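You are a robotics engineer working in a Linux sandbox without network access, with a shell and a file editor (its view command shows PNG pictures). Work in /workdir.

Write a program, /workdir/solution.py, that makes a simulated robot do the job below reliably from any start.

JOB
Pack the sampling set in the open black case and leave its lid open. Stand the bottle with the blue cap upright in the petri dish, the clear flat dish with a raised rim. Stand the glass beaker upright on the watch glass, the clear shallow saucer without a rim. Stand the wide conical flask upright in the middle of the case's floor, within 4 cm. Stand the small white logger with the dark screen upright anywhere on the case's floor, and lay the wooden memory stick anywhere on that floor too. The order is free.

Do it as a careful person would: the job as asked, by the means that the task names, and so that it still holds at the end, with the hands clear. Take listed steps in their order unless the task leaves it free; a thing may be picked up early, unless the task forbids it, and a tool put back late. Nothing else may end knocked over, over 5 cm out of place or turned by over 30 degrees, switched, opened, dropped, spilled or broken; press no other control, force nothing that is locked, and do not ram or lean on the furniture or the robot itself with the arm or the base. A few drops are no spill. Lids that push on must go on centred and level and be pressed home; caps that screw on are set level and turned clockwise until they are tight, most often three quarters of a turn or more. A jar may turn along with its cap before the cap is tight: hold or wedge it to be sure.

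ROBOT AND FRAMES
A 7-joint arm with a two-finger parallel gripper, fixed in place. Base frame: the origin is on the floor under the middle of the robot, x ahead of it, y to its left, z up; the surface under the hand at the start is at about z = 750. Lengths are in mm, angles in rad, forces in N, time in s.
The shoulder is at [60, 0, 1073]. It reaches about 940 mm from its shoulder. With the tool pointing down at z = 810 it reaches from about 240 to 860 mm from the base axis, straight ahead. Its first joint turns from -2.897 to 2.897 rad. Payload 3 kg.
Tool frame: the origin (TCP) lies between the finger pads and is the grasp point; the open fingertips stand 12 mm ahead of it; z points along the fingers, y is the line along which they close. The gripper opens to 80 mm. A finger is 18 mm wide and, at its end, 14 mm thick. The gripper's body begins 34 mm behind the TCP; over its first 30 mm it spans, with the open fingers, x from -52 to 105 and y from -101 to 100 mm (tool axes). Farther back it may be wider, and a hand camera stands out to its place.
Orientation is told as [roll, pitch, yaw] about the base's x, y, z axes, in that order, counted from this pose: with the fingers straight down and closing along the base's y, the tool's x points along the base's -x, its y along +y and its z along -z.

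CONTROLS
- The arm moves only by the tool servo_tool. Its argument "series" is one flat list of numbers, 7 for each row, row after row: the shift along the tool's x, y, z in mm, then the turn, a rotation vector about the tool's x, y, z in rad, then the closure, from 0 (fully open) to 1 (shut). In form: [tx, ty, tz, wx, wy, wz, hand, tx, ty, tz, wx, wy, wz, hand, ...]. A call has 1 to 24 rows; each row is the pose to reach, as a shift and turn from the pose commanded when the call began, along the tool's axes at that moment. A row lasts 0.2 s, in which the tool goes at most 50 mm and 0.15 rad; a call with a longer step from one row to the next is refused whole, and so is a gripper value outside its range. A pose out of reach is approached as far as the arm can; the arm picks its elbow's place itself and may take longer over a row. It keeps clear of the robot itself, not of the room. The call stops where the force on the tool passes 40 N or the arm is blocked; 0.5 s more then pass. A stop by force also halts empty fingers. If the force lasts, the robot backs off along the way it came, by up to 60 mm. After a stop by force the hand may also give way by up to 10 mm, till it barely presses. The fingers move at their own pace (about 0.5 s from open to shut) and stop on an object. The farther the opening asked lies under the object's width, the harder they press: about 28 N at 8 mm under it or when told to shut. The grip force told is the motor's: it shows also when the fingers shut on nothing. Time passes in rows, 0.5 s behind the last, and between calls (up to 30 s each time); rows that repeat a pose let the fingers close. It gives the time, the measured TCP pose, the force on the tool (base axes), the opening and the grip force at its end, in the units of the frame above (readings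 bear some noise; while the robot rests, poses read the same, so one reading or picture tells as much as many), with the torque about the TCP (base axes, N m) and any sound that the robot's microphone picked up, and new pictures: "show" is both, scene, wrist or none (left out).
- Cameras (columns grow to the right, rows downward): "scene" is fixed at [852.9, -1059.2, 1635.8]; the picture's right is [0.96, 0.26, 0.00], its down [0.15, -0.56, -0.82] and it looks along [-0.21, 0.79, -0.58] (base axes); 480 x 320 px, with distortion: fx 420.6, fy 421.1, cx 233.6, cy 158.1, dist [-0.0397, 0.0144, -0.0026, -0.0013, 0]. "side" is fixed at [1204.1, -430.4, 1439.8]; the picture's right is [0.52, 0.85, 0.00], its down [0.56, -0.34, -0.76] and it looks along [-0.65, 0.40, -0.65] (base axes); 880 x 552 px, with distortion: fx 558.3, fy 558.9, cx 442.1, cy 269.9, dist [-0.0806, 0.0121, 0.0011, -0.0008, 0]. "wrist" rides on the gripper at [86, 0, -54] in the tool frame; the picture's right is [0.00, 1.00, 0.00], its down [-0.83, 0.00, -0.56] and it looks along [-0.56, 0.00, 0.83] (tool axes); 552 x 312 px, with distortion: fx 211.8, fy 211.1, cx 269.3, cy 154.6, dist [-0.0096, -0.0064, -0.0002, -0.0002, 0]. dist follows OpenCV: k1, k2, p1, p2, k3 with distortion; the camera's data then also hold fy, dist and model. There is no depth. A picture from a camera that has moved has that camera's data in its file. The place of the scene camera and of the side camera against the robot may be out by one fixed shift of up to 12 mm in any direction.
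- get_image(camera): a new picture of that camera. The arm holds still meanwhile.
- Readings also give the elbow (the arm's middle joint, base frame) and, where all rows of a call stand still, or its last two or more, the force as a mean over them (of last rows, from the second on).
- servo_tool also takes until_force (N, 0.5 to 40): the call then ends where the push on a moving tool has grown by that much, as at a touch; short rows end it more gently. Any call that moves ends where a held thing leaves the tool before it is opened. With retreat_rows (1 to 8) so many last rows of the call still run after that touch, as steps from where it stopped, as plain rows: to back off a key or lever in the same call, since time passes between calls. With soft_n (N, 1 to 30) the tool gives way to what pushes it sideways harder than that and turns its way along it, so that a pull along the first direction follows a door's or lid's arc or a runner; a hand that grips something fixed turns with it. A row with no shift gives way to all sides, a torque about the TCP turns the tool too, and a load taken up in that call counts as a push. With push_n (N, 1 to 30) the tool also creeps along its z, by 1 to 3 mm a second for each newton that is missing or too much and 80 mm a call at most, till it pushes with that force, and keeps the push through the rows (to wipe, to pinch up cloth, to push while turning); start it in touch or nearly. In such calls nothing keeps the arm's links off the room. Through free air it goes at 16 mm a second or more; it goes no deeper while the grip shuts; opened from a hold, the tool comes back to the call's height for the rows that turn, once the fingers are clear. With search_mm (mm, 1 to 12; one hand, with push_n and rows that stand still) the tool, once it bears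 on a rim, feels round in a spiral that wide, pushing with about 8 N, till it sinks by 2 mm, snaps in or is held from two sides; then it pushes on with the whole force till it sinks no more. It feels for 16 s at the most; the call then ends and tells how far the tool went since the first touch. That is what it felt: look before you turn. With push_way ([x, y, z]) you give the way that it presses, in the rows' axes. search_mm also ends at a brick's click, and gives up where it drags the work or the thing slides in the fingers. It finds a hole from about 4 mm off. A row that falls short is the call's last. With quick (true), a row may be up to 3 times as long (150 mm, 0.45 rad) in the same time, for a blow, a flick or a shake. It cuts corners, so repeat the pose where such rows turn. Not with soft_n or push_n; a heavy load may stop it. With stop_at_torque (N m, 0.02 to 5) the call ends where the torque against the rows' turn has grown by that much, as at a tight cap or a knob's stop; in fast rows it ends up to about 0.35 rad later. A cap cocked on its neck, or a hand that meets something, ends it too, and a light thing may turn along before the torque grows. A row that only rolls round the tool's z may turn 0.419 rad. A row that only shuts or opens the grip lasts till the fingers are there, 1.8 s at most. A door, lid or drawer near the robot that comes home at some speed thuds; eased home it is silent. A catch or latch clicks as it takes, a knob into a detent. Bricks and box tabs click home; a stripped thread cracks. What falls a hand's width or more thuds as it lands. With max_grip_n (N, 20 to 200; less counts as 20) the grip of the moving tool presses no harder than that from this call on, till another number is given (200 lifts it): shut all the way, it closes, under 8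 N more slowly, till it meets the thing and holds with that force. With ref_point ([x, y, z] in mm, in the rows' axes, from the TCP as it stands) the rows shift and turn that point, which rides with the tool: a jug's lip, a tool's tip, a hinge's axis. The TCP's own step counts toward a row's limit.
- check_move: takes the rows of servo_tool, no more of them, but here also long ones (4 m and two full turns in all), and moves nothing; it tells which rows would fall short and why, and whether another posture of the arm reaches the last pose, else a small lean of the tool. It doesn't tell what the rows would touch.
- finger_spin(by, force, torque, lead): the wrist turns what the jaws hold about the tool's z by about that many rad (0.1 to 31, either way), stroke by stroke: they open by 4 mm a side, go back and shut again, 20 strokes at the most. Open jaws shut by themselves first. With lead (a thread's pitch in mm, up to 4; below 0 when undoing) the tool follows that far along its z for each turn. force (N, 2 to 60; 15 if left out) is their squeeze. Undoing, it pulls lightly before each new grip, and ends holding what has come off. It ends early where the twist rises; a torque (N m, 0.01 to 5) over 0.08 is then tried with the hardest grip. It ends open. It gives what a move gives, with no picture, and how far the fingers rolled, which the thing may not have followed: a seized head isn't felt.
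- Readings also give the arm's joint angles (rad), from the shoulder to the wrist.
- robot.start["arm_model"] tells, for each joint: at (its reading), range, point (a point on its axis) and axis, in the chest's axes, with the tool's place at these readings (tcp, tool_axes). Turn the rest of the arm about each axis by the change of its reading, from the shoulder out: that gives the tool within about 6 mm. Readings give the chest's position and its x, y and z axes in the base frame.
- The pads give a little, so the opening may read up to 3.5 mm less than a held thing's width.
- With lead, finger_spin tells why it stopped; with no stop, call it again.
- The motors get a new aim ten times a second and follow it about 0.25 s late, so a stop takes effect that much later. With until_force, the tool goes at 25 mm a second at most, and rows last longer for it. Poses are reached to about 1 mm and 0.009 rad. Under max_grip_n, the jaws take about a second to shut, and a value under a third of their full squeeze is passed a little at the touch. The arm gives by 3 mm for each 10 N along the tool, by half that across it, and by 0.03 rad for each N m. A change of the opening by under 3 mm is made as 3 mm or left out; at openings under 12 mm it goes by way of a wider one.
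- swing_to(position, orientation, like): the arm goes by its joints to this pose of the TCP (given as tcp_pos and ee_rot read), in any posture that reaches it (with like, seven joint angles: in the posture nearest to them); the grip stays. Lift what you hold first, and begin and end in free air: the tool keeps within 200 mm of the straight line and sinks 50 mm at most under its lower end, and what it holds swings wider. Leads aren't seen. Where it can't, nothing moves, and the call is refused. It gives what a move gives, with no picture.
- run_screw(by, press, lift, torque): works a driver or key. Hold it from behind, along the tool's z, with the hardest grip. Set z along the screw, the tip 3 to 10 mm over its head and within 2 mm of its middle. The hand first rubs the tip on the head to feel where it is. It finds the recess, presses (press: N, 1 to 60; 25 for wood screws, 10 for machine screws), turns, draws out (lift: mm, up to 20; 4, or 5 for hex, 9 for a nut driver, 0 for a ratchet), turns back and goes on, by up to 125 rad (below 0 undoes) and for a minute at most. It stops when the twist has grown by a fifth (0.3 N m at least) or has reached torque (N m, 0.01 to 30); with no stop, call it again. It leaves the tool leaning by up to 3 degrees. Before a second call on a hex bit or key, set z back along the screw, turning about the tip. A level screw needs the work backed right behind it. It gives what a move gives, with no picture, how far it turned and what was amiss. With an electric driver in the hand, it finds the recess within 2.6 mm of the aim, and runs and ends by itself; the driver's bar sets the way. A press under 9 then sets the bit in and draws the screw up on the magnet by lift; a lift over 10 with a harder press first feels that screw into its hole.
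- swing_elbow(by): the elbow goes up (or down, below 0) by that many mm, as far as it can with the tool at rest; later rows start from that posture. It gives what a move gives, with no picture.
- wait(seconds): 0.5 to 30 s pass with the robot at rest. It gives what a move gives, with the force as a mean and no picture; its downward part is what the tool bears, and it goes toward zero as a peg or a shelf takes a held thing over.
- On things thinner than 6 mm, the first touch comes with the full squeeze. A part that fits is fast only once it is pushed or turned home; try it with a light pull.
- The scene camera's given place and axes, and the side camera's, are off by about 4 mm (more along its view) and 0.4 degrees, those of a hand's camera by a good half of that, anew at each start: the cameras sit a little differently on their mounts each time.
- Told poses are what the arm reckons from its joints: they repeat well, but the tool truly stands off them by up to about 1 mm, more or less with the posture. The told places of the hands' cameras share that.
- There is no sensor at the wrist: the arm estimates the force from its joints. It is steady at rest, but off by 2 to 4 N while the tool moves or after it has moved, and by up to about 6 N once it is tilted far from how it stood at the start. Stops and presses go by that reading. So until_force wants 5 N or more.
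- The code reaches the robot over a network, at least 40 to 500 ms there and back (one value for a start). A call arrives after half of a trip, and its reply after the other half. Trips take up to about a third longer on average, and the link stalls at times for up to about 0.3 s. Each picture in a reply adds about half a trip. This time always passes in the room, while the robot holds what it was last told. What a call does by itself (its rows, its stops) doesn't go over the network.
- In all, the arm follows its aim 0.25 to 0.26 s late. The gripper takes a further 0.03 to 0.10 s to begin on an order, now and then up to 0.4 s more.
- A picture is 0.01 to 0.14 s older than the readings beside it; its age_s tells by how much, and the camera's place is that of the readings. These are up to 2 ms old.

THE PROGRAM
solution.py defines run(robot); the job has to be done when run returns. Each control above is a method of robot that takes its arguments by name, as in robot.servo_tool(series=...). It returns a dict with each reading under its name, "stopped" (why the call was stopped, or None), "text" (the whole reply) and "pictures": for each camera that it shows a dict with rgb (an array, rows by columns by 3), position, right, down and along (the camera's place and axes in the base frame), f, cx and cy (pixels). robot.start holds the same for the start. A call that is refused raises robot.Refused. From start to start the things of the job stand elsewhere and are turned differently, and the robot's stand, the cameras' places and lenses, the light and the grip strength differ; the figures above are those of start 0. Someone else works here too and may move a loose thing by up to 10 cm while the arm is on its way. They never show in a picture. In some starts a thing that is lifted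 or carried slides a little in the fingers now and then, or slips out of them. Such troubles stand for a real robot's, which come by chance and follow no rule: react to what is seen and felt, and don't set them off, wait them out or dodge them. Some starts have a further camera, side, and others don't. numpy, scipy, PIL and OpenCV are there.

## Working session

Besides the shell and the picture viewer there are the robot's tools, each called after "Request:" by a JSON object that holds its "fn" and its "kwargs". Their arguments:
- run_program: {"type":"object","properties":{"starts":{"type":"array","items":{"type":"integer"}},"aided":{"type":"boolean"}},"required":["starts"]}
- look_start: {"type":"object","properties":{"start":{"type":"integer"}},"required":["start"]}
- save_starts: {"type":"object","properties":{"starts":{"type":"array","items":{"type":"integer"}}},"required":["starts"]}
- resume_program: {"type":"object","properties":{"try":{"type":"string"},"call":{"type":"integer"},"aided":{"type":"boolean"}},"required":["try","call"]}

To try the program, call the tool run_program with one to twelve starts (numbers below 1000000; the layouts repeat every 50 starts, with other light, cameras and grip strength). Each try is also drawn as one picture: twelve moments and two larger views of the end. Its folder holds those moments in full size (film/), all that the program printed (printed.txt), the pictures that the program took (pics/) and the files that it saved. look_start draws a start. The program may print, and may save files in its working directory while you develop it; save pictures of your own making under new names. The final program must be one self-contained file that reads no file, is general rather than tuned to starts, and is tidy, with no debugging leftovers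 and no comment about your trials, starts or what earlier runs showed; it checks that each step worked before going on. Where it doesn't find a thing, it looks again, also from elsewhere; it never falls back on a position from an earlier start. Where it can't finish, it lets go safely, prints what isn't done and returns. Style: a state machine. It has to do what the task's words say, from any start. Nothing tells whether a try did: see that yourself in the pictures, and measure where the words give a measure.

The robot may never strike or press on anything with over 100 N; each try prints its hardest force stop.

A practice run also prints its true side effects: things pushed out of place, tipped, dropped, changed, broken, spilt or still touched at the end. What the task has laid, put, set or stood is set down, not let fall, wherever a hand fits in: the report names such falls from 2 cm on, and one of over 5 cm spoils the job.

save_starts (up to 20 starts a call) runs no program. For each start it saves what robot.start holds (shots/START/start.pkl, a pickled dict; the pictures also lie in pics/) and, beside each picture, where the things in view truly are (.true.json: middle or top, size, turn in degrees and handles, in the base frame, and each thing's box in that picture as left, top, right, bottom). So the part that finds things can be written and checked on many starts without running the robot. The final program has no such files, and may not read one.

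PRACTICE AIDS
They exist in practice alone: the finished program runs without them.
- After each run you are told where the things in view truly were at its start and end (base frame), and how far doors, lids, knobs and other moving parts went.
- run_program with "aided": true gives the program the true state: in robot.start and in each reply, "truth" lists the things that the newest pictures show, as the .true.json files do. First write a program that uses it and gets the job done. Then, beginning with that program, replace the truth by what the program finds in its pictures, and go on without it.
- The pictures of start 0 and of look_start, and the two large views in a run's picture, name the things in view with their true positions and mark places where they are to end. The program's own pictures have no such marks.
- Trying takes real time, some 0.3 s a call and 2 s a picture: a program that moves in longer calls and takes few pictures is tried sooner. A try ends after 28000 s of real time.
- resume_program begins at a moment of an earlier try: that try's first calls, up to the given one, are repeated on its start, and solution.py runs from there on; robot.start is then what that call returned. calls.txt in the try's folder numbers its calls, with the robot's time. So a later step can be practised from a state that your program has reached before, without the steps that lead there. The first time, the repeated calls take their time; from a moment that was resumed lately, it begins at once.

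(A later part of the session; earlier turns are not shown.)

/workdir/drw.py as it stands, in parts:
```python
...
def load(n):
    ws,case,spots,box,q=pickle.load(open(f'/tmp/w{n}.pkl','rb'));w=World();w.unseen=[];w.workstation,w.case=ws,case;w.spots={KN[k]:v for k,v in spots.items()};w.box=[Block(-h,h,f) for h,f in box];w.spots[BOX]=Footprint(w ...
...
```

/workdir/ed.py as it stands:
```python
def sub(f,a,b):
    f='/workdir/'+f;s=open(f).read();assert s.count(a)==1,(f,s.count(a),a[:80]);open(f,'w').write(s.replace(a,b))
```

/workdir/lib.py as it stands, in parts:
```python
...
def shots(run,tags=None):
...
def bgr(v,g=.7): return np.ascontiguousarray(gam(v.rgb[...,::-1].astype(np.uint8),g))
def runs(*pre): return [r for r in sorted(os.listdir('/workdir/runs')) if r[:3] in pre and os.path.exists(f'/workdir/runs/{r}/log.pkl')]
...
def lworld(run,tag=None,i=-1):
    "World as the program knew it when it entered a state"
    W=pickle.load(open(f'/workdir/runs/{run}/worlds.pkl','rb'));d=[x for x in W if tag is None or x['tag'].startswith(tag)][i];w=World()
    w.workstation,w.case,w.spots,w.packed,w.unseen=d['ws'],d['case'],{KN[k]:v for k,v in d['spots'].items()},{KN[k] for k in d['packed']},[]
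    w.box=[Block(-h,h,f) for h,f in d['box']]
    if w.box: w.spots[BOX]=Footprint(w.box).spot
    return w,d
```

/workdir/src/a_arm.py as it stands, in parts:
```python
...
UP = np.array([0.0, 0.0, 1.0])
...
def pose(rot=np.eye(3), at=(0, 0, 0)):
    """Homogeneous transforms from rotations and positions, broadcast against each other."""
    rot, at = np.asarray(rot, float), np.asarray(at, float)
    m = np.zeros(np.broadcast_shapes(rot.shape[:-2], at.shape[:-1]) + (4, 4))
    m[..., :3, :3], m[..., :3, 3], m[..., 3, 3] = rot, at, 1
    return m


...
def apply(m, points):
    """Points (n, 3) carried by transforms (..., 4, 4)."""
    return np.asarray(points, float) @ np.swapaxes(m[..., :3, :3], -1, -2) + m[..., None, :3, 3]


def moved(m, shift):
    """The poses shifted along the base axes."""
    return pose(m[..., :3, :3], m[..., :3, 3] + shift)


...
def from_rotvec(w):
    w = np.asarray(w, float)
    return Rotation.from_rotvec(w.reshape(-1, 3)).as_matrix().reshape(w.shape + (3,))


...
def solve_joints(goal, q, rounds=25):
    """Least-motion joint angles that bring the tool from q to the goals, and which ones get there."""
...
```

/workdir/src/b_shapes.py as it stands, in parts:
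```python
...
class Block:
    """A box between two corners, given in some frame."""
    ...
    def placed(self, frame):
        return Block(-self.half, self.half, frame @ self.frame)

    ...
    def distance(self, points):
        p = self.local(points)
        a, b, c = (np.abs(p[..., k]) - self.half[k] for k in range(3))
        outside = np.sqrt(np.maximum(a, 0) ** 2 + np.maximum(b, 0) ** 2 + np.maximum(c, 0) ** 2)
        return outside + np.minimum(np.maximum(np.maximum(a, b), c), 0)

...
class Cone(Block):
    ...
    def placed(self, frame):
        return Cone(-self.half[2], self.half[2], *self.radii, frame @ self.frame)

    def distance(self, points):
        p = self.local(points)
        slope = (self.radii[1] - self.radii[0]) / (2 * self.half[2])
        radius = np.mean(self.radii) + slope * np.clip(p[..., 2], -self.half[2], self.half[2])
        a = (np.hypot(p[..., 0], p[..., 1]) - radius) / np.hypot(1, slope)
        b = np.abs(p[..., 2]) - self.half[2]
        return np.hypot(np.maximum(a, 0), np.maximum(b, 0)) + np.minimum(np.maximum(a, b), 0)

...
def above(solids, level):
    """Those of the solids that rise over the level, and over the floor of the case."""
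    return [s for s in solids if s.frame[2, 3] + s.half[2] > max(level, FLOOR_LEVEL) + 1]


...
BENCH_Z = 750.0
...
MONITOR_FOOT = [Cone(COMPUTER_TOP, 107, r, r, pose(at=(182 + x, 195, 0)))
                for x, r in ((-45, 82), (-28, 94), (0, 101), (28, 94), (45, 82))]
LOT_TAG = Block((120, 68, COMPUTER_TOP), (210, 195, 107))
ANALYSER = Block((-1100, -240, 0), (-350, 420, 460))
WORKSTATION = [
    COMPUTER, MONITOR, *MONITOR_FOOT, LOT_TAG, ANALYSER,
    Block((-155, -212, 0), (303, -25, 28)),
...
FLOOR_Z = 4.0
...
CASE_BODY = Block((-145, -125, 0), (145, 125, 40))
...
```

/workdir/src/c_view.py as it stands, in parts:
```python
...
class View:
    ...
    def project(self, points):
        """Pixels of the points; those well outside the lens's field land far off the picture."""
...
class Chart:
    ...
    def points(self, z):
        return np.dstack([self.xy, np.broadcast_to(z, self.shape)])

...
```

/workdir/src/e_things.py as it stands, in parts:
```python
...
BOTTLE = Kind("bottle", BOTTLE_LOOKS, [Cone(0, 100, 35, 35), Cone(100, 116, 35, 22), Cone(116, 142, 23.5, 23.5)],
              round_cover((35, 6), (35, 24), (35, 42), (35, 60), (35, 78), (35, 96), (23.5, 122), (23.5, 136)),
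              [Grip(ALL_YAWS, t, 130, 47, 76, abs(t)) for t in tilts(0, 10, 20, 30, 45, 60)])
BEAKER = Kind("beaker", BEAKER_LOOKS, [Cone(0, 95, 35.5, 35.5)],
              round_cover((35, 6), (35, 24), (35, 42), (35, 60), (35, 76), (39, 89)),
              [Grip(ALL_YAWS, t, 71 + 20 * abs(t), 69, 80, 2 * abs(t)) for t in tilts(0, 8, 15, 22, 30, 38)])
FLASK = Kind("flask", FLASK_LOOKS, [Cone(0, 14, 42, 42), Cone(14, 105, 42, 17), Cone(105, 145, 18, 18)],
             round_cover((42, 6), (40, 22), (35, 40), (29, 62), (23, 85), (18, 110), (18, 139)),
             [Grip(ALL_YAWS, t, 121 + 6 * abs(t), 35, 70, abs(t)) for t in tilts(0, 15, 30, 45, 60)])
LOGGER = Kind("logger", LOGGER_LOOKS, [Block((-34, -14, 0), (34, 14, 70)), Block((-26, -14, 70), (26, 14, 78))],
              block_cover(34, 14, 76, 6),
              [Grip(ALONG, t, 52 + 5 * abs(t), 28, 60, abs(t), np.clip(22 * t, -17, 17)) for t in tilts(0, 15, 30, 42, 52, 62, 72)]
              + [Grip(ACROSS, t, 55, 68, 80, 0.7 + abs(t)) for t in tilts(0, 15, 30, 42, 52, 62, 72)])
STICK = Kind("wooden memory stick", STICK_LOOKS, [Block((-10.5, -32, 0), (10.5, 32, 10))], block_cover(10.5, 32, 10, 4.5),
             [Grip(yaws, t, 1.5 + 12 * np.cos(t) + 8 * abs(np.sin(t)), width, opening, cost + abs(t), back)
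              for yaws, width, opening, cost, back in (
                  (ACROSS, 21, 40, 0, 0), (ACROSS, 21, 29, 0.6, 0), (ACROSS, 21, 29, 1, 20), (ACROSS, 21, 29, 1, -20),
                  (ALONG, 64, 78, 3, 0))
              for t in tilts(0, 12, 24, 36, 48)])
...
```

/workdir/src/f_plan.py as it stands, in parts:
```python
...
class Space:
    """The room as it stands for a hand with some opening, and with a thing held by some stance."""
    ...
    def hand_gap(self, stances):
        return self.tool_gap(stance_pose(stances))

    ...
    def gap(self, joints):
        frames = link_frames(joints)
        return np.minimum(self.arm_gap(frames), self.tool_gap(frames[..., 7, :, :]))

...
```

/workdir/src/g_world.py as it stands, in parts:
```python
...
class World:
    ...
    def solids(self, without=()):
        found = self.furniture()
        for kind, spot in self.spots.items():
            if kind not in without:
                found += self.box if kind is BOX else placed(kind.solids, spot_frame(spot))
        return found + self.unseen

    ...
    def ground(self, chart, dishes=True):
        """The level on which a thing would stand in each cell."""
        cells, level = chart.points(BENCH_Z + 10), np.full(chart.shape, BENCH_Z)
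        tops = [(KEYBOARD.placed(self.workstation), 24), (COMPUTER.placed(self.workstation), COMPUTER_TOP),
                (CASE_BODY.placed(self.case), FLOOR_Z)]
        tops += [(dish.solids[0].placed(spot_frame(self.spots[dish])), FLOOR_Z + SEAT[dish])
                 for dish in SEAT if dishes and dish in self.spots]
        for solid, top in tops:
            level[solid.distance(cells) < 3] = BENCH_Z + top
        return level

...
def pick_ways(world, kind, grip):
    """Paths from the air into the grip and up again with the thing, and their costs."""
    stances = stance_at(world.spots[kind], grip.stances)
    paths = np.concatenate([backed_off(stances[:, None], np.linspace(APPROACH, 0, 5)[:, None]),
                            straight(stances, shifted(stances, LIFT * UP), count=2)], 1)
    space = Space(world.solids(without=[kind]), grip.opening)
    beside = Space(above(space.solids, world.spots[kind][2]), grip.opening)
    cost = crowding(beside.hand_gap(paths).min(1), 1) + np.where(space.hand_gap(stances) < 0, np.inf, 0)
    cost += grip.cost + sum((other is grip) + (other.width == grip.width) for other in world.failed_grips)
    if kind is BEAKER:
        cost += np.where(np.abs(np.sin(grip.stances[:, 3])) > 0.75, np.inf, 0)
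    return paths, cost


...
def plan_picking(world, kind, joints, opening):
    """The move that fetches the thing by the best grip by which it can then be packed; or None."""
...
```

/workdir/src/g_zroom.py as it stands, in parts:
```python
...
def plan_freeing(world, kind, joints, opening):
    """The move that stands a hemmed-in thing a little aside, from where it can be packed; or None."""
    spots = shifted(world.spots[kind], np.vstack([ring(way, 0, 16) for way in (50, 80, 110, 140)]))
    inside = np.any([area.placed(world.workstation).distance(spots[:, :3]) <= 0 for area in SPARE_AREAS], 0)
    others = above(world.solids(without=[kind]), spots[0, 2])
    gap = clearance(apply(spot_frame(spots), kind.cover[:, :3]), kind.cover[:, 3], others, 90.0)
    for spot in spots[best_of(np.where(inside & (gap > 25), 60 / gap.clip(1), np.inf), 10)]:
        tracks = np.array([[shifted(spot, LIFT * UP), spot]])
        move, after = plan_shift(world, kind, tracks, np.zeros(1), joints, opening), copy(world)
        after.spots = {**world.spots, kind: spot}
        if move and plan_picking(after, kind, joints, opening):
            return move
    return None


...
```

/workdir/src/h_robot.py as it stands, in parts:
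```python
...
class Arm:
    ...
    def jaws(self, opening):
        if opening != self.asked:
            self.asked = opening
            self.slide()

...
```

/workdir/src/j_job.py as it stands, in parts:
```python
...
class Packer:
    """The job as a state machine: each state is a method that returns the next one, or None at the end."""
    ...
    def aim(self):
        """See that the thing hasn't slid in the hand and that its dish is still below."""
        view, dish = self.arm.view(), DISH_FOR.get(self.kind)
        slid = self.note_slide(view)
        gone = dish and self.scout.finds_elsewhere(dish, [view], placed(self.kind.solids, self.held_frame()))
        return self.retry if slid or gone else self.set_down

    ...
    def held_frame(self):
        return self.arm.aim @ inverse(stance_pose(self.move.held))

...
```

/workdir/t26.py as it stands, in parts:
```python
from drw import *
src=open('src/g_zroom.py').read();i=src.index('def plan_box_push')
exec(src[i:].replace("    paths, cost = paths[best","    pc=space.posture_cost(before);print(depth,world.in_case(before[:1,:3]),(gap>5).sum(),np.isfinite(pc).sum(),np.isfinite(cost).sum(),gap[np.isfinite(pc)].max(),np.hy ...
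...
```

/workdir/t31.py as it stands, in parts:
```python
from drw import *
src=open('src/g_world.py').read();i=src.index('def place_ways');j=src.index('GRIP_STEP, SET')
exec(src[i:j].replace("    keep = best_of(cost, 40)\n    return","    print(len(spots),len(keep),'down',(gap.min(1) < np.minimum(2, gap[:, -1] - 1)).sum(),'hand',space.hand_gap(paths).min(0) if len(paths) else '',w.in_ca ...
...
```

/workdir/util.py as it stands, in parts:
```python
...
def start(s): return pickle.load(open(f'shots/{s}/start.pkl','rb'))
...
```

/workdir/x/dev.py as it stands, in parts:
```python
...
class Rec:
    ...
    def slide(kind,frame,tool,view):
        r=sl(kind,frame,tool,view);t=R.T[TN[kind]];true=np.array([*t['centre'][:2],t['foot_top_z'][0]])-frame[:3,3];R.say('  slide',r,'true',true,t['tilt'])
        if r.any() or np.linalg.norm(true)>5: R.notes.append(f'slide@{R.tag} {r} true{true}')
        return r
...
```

View /workdir/v/a.png

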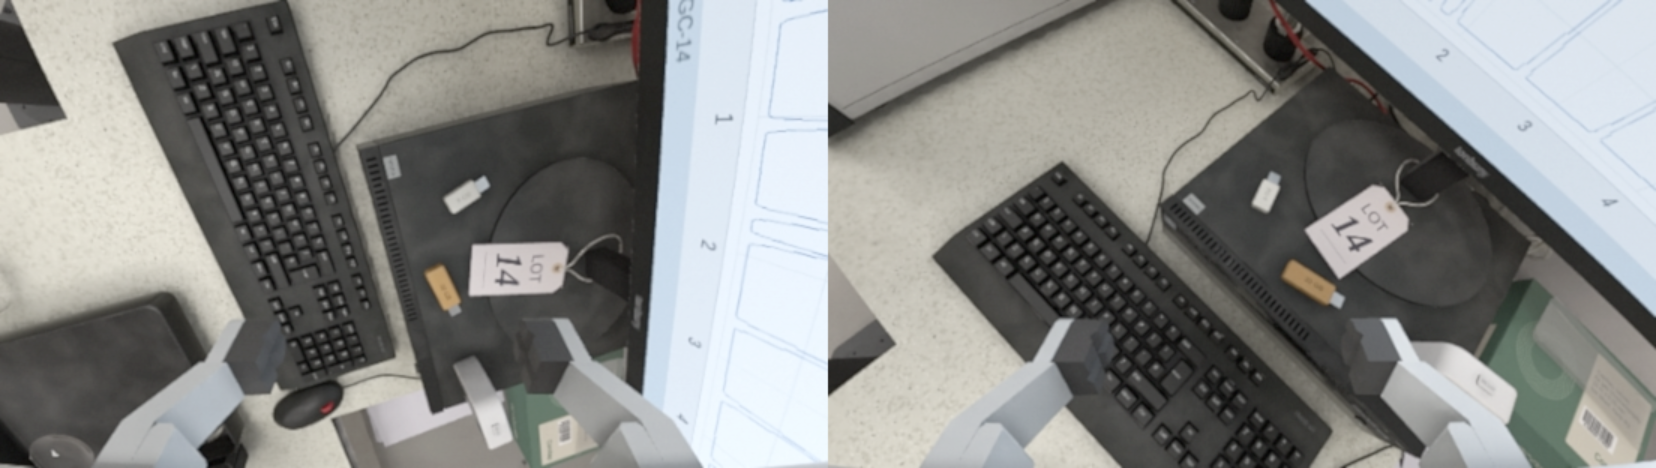

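```bash
cd /workdir && cat > p1.py <<'E'
from ed import sub
sub('src/b_shapes.py',"*MONITOR_FOOT, LOT_TAG, ANALYSER","*MONITOR_FOOT, ANALYSER")
sub('src/b_shapes.py',"LOT_TAG = Block(","PAPER_TAG = Block(")
sub('src/g_world.py',"""    if kind is BEAKER:
        cost += np.where(np.abs""","""    cost += 3 * (Space([PAPER_TAG.placed(world.workstation)], grip.opening).hand_gap(stances) < 1)
    if kind is BEAKER:
        cost += np.where(np.abs""")
sub('src/g_zroom.py',"others = above(world.solids(without=[kind]), spots[0, 2])","others = above(world.solids(without=[kind]) + [PAPER_TAG.placed(world.workstation)], spots[0, 2])")
sub('src/g_world.py',"""        cells, level = chart.points(BENCH_Z + 10), np.full(chart.shape, BENCH_Z)
""","""        level = np.full(chart.shape, BENCH_Z)
""")
sub('src/g_world.py',"""                (CASE_BODY.placed(self.case), FLOOR_Z)]
""","""                (CASE_BODY.placed(self.case), FLOOR_Z), *[(part, 106) for part in placed(MONITOR_FOOT, self.workstation)]]
""")
sub('src/g_world.py',"level[solid.distance(cells) < 3]","level[solid.distance(chart.points(solid.frame[2, 3])) < 3]")
E
python p1.py; python - <<'E'
from lib import *
w,d=lworld('026_start274','choose stick',0)
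m=plan_picking(w,STICK,d['joints'],80);print(m and (m.held,m.grip.width,m.grip.opening))
# weights
import collections
W=collections.defaultdict(list)
for r in runs('026','025'):
    L=pickle.load(open(f'runs/{r}/log.pkl','rb'))
    for a in L:
        if a[3].startswith('carry') and 'force' in a[2]: W[a[3]].append(a[2]['force'][2])
for k,v in W.items(): print(k,np.median(v),len(v))
ims=[]
for r in runs('026')[:6]:
    for s in shots(r):
        if s['tag'].startswith('approach logger') and 'room logger' in s['truth']:
            v=s['view'];p=v.project(np.array([s['truth']['room logger']['centre']]))[0].astype(int)
            im=cv2.getRectSubPix(bgr(v,1),(150,150),tuple(map(float,p)));ims.append(cv2.resize(im,None,fx=2,fy=2,interpolation=cv2.INTER_CUBIC))
ims=ims[:10];cv2.imwrite('v/a.png',np.vstack([np.hstack(ims[:5]),np.hstack(ims[5:10])]))
print(s['all']['room logger'],s['all'].get('logger key'))
E
```

```text
(array([ 0.  ,  0.  , 14.9 ,  1.57, -0.21]), 21, 40)
carry stick -0.5 57
carry logger -1.1 79
carry beaker -1.2 77
carry bottle -4.6 74
carry flask -1.2 61
{'name': 'room logger', 'centre': [527.0, -180.0, 792.0], 'size': [68.0, 28.0, 76.0], 'yaw': 138.0, 'tilt': 0, 'foot_top_z': [754.0, 830.0]} {'name': 'logger key', 'centre': [527.0, -180.0, 831.0], 'handles': [[527.0, -180.0, 832.0]], 'moves': 'slides', 'axis': [0.0, 0.0, -1.0], 'now': -0.0, 'shut_open': [0.0, 2.0]}
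```

View /workdir/v/a.png

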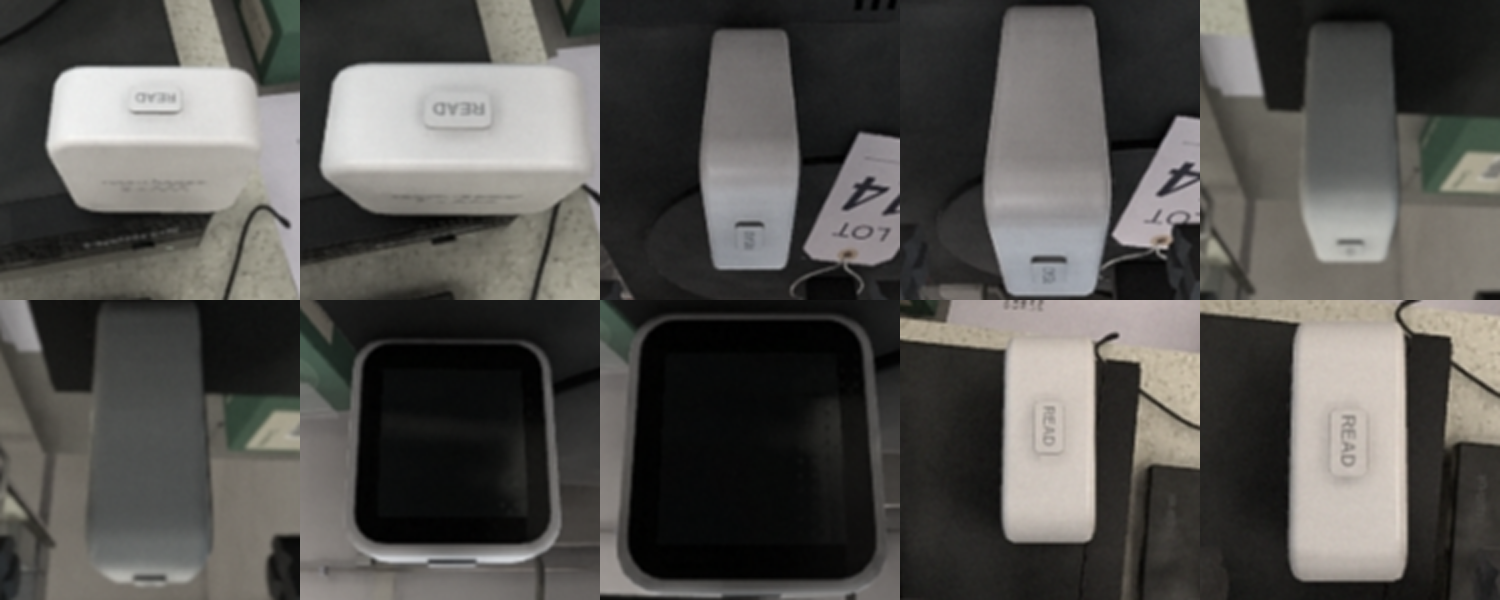

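```bash
cd /workdir && cat build.py && cat > x/topple.py <<'E'
# practice only: lay things over on purpose, to practise standing them up again
SKIP_SEARCH=True
def topple(P,rng):
    arm=P.arm;foot=P.held_frame()[:3,3];best=None
    space=Space(P.world.solids(without=[P.kind]),80)
    for sign in (1,-1):
        goal=pose(at=foot+12*UP)@pose(from_rotvec(sign*arm.aim[:3,1]*(0.9 if P.kind is not LOGGER else 0.6)))@pose(at=-foot)@arm.aim
        if P.kind is LOGGER and P.move.grip.width==28 and rng.random()<.75: goal=pose(at=foot)@pose(from_rotvec(sign*P.held_frame()[:3,0]*0.6))@pose(at=-foot)@arm.aim
        q,ok=solve_joints(goal[None],arm.joints)
        g=min(space.gap(q)[0],20)+5*rng.random()-(0 if ok[0] else 100)
        if best is None or g>best[0]: best=g,goal
    if best[0]<5: return False
    arm.slide((best[1],10),until_force=14);arm.jaws(80);arm.slide((moved(arm.aim,70*UP),12),until_force=14)
    return True
_init,_hoist,_set,_choose=Packer.__init__,Packer.hoist,Packer.set_down,Packer.choose
def init(self,robot):
    _init(self,robot);self.rng=np.random.default_rng(int(np.sum(robot.start['pictures']['wrist']['rgb'],dtype=np.int64)))
    self.todo={k:self.rng.random()<(.4 if k is LOGGER else .7) for k in (LOGGER,BEAKER,BOTTLE,FLASK)};self.done=set()
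def hoist(self):
    if self.todo.get(self.kind) and self.kind not in self.done and topple(self,self.rng):
        self.done.add(self.kind);return self.recover
    return _hoist(self)
def set_down(self):
    if self.kind in self.todo and self.kind not in self.done:
        mid=apply(self.world.case,[(self.rng.uniform(-40,40),self.rng.uniform(-50,-20),45)])[0]-self.held_frame()[:3,3]
        self.arm.slide((moved(self.arm.aim,mid*(1,1,0)),15),(moved(self.arm.aim,mid),10),until_force=12)
        self.done.add(self.kind)
        if topple(self,self.rng): return self.recover
        return self.carry
    return _set(self)
def choose(self):
    if SKIP_SEARCH:
        for k in self.done:
            if k not in self.world.spots: self.setbacks[k]=99
        self.second_round=True;self.setbacks[STICK]=99
    return _choose(self)
Packer.__init__,Packer.hoist,Packer.set_down,Packer.choose=init,hoist,set_down,choose
E
```

```text
import glob,sys
def source(): return ''.join(open(f).read() for f in sorted(glob.glob('/workdir/src/*.py')))
if __name__=='__main__':
    s=source()
    for extra in sys.argv[1:]: s+='\n\n'+open(extra).read()
    open('/workdir/solution.py','w').write(s)
```

```bash
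cd /workdir && python build.py x/topple.py x/dev.py
```

```text
(no output)
```

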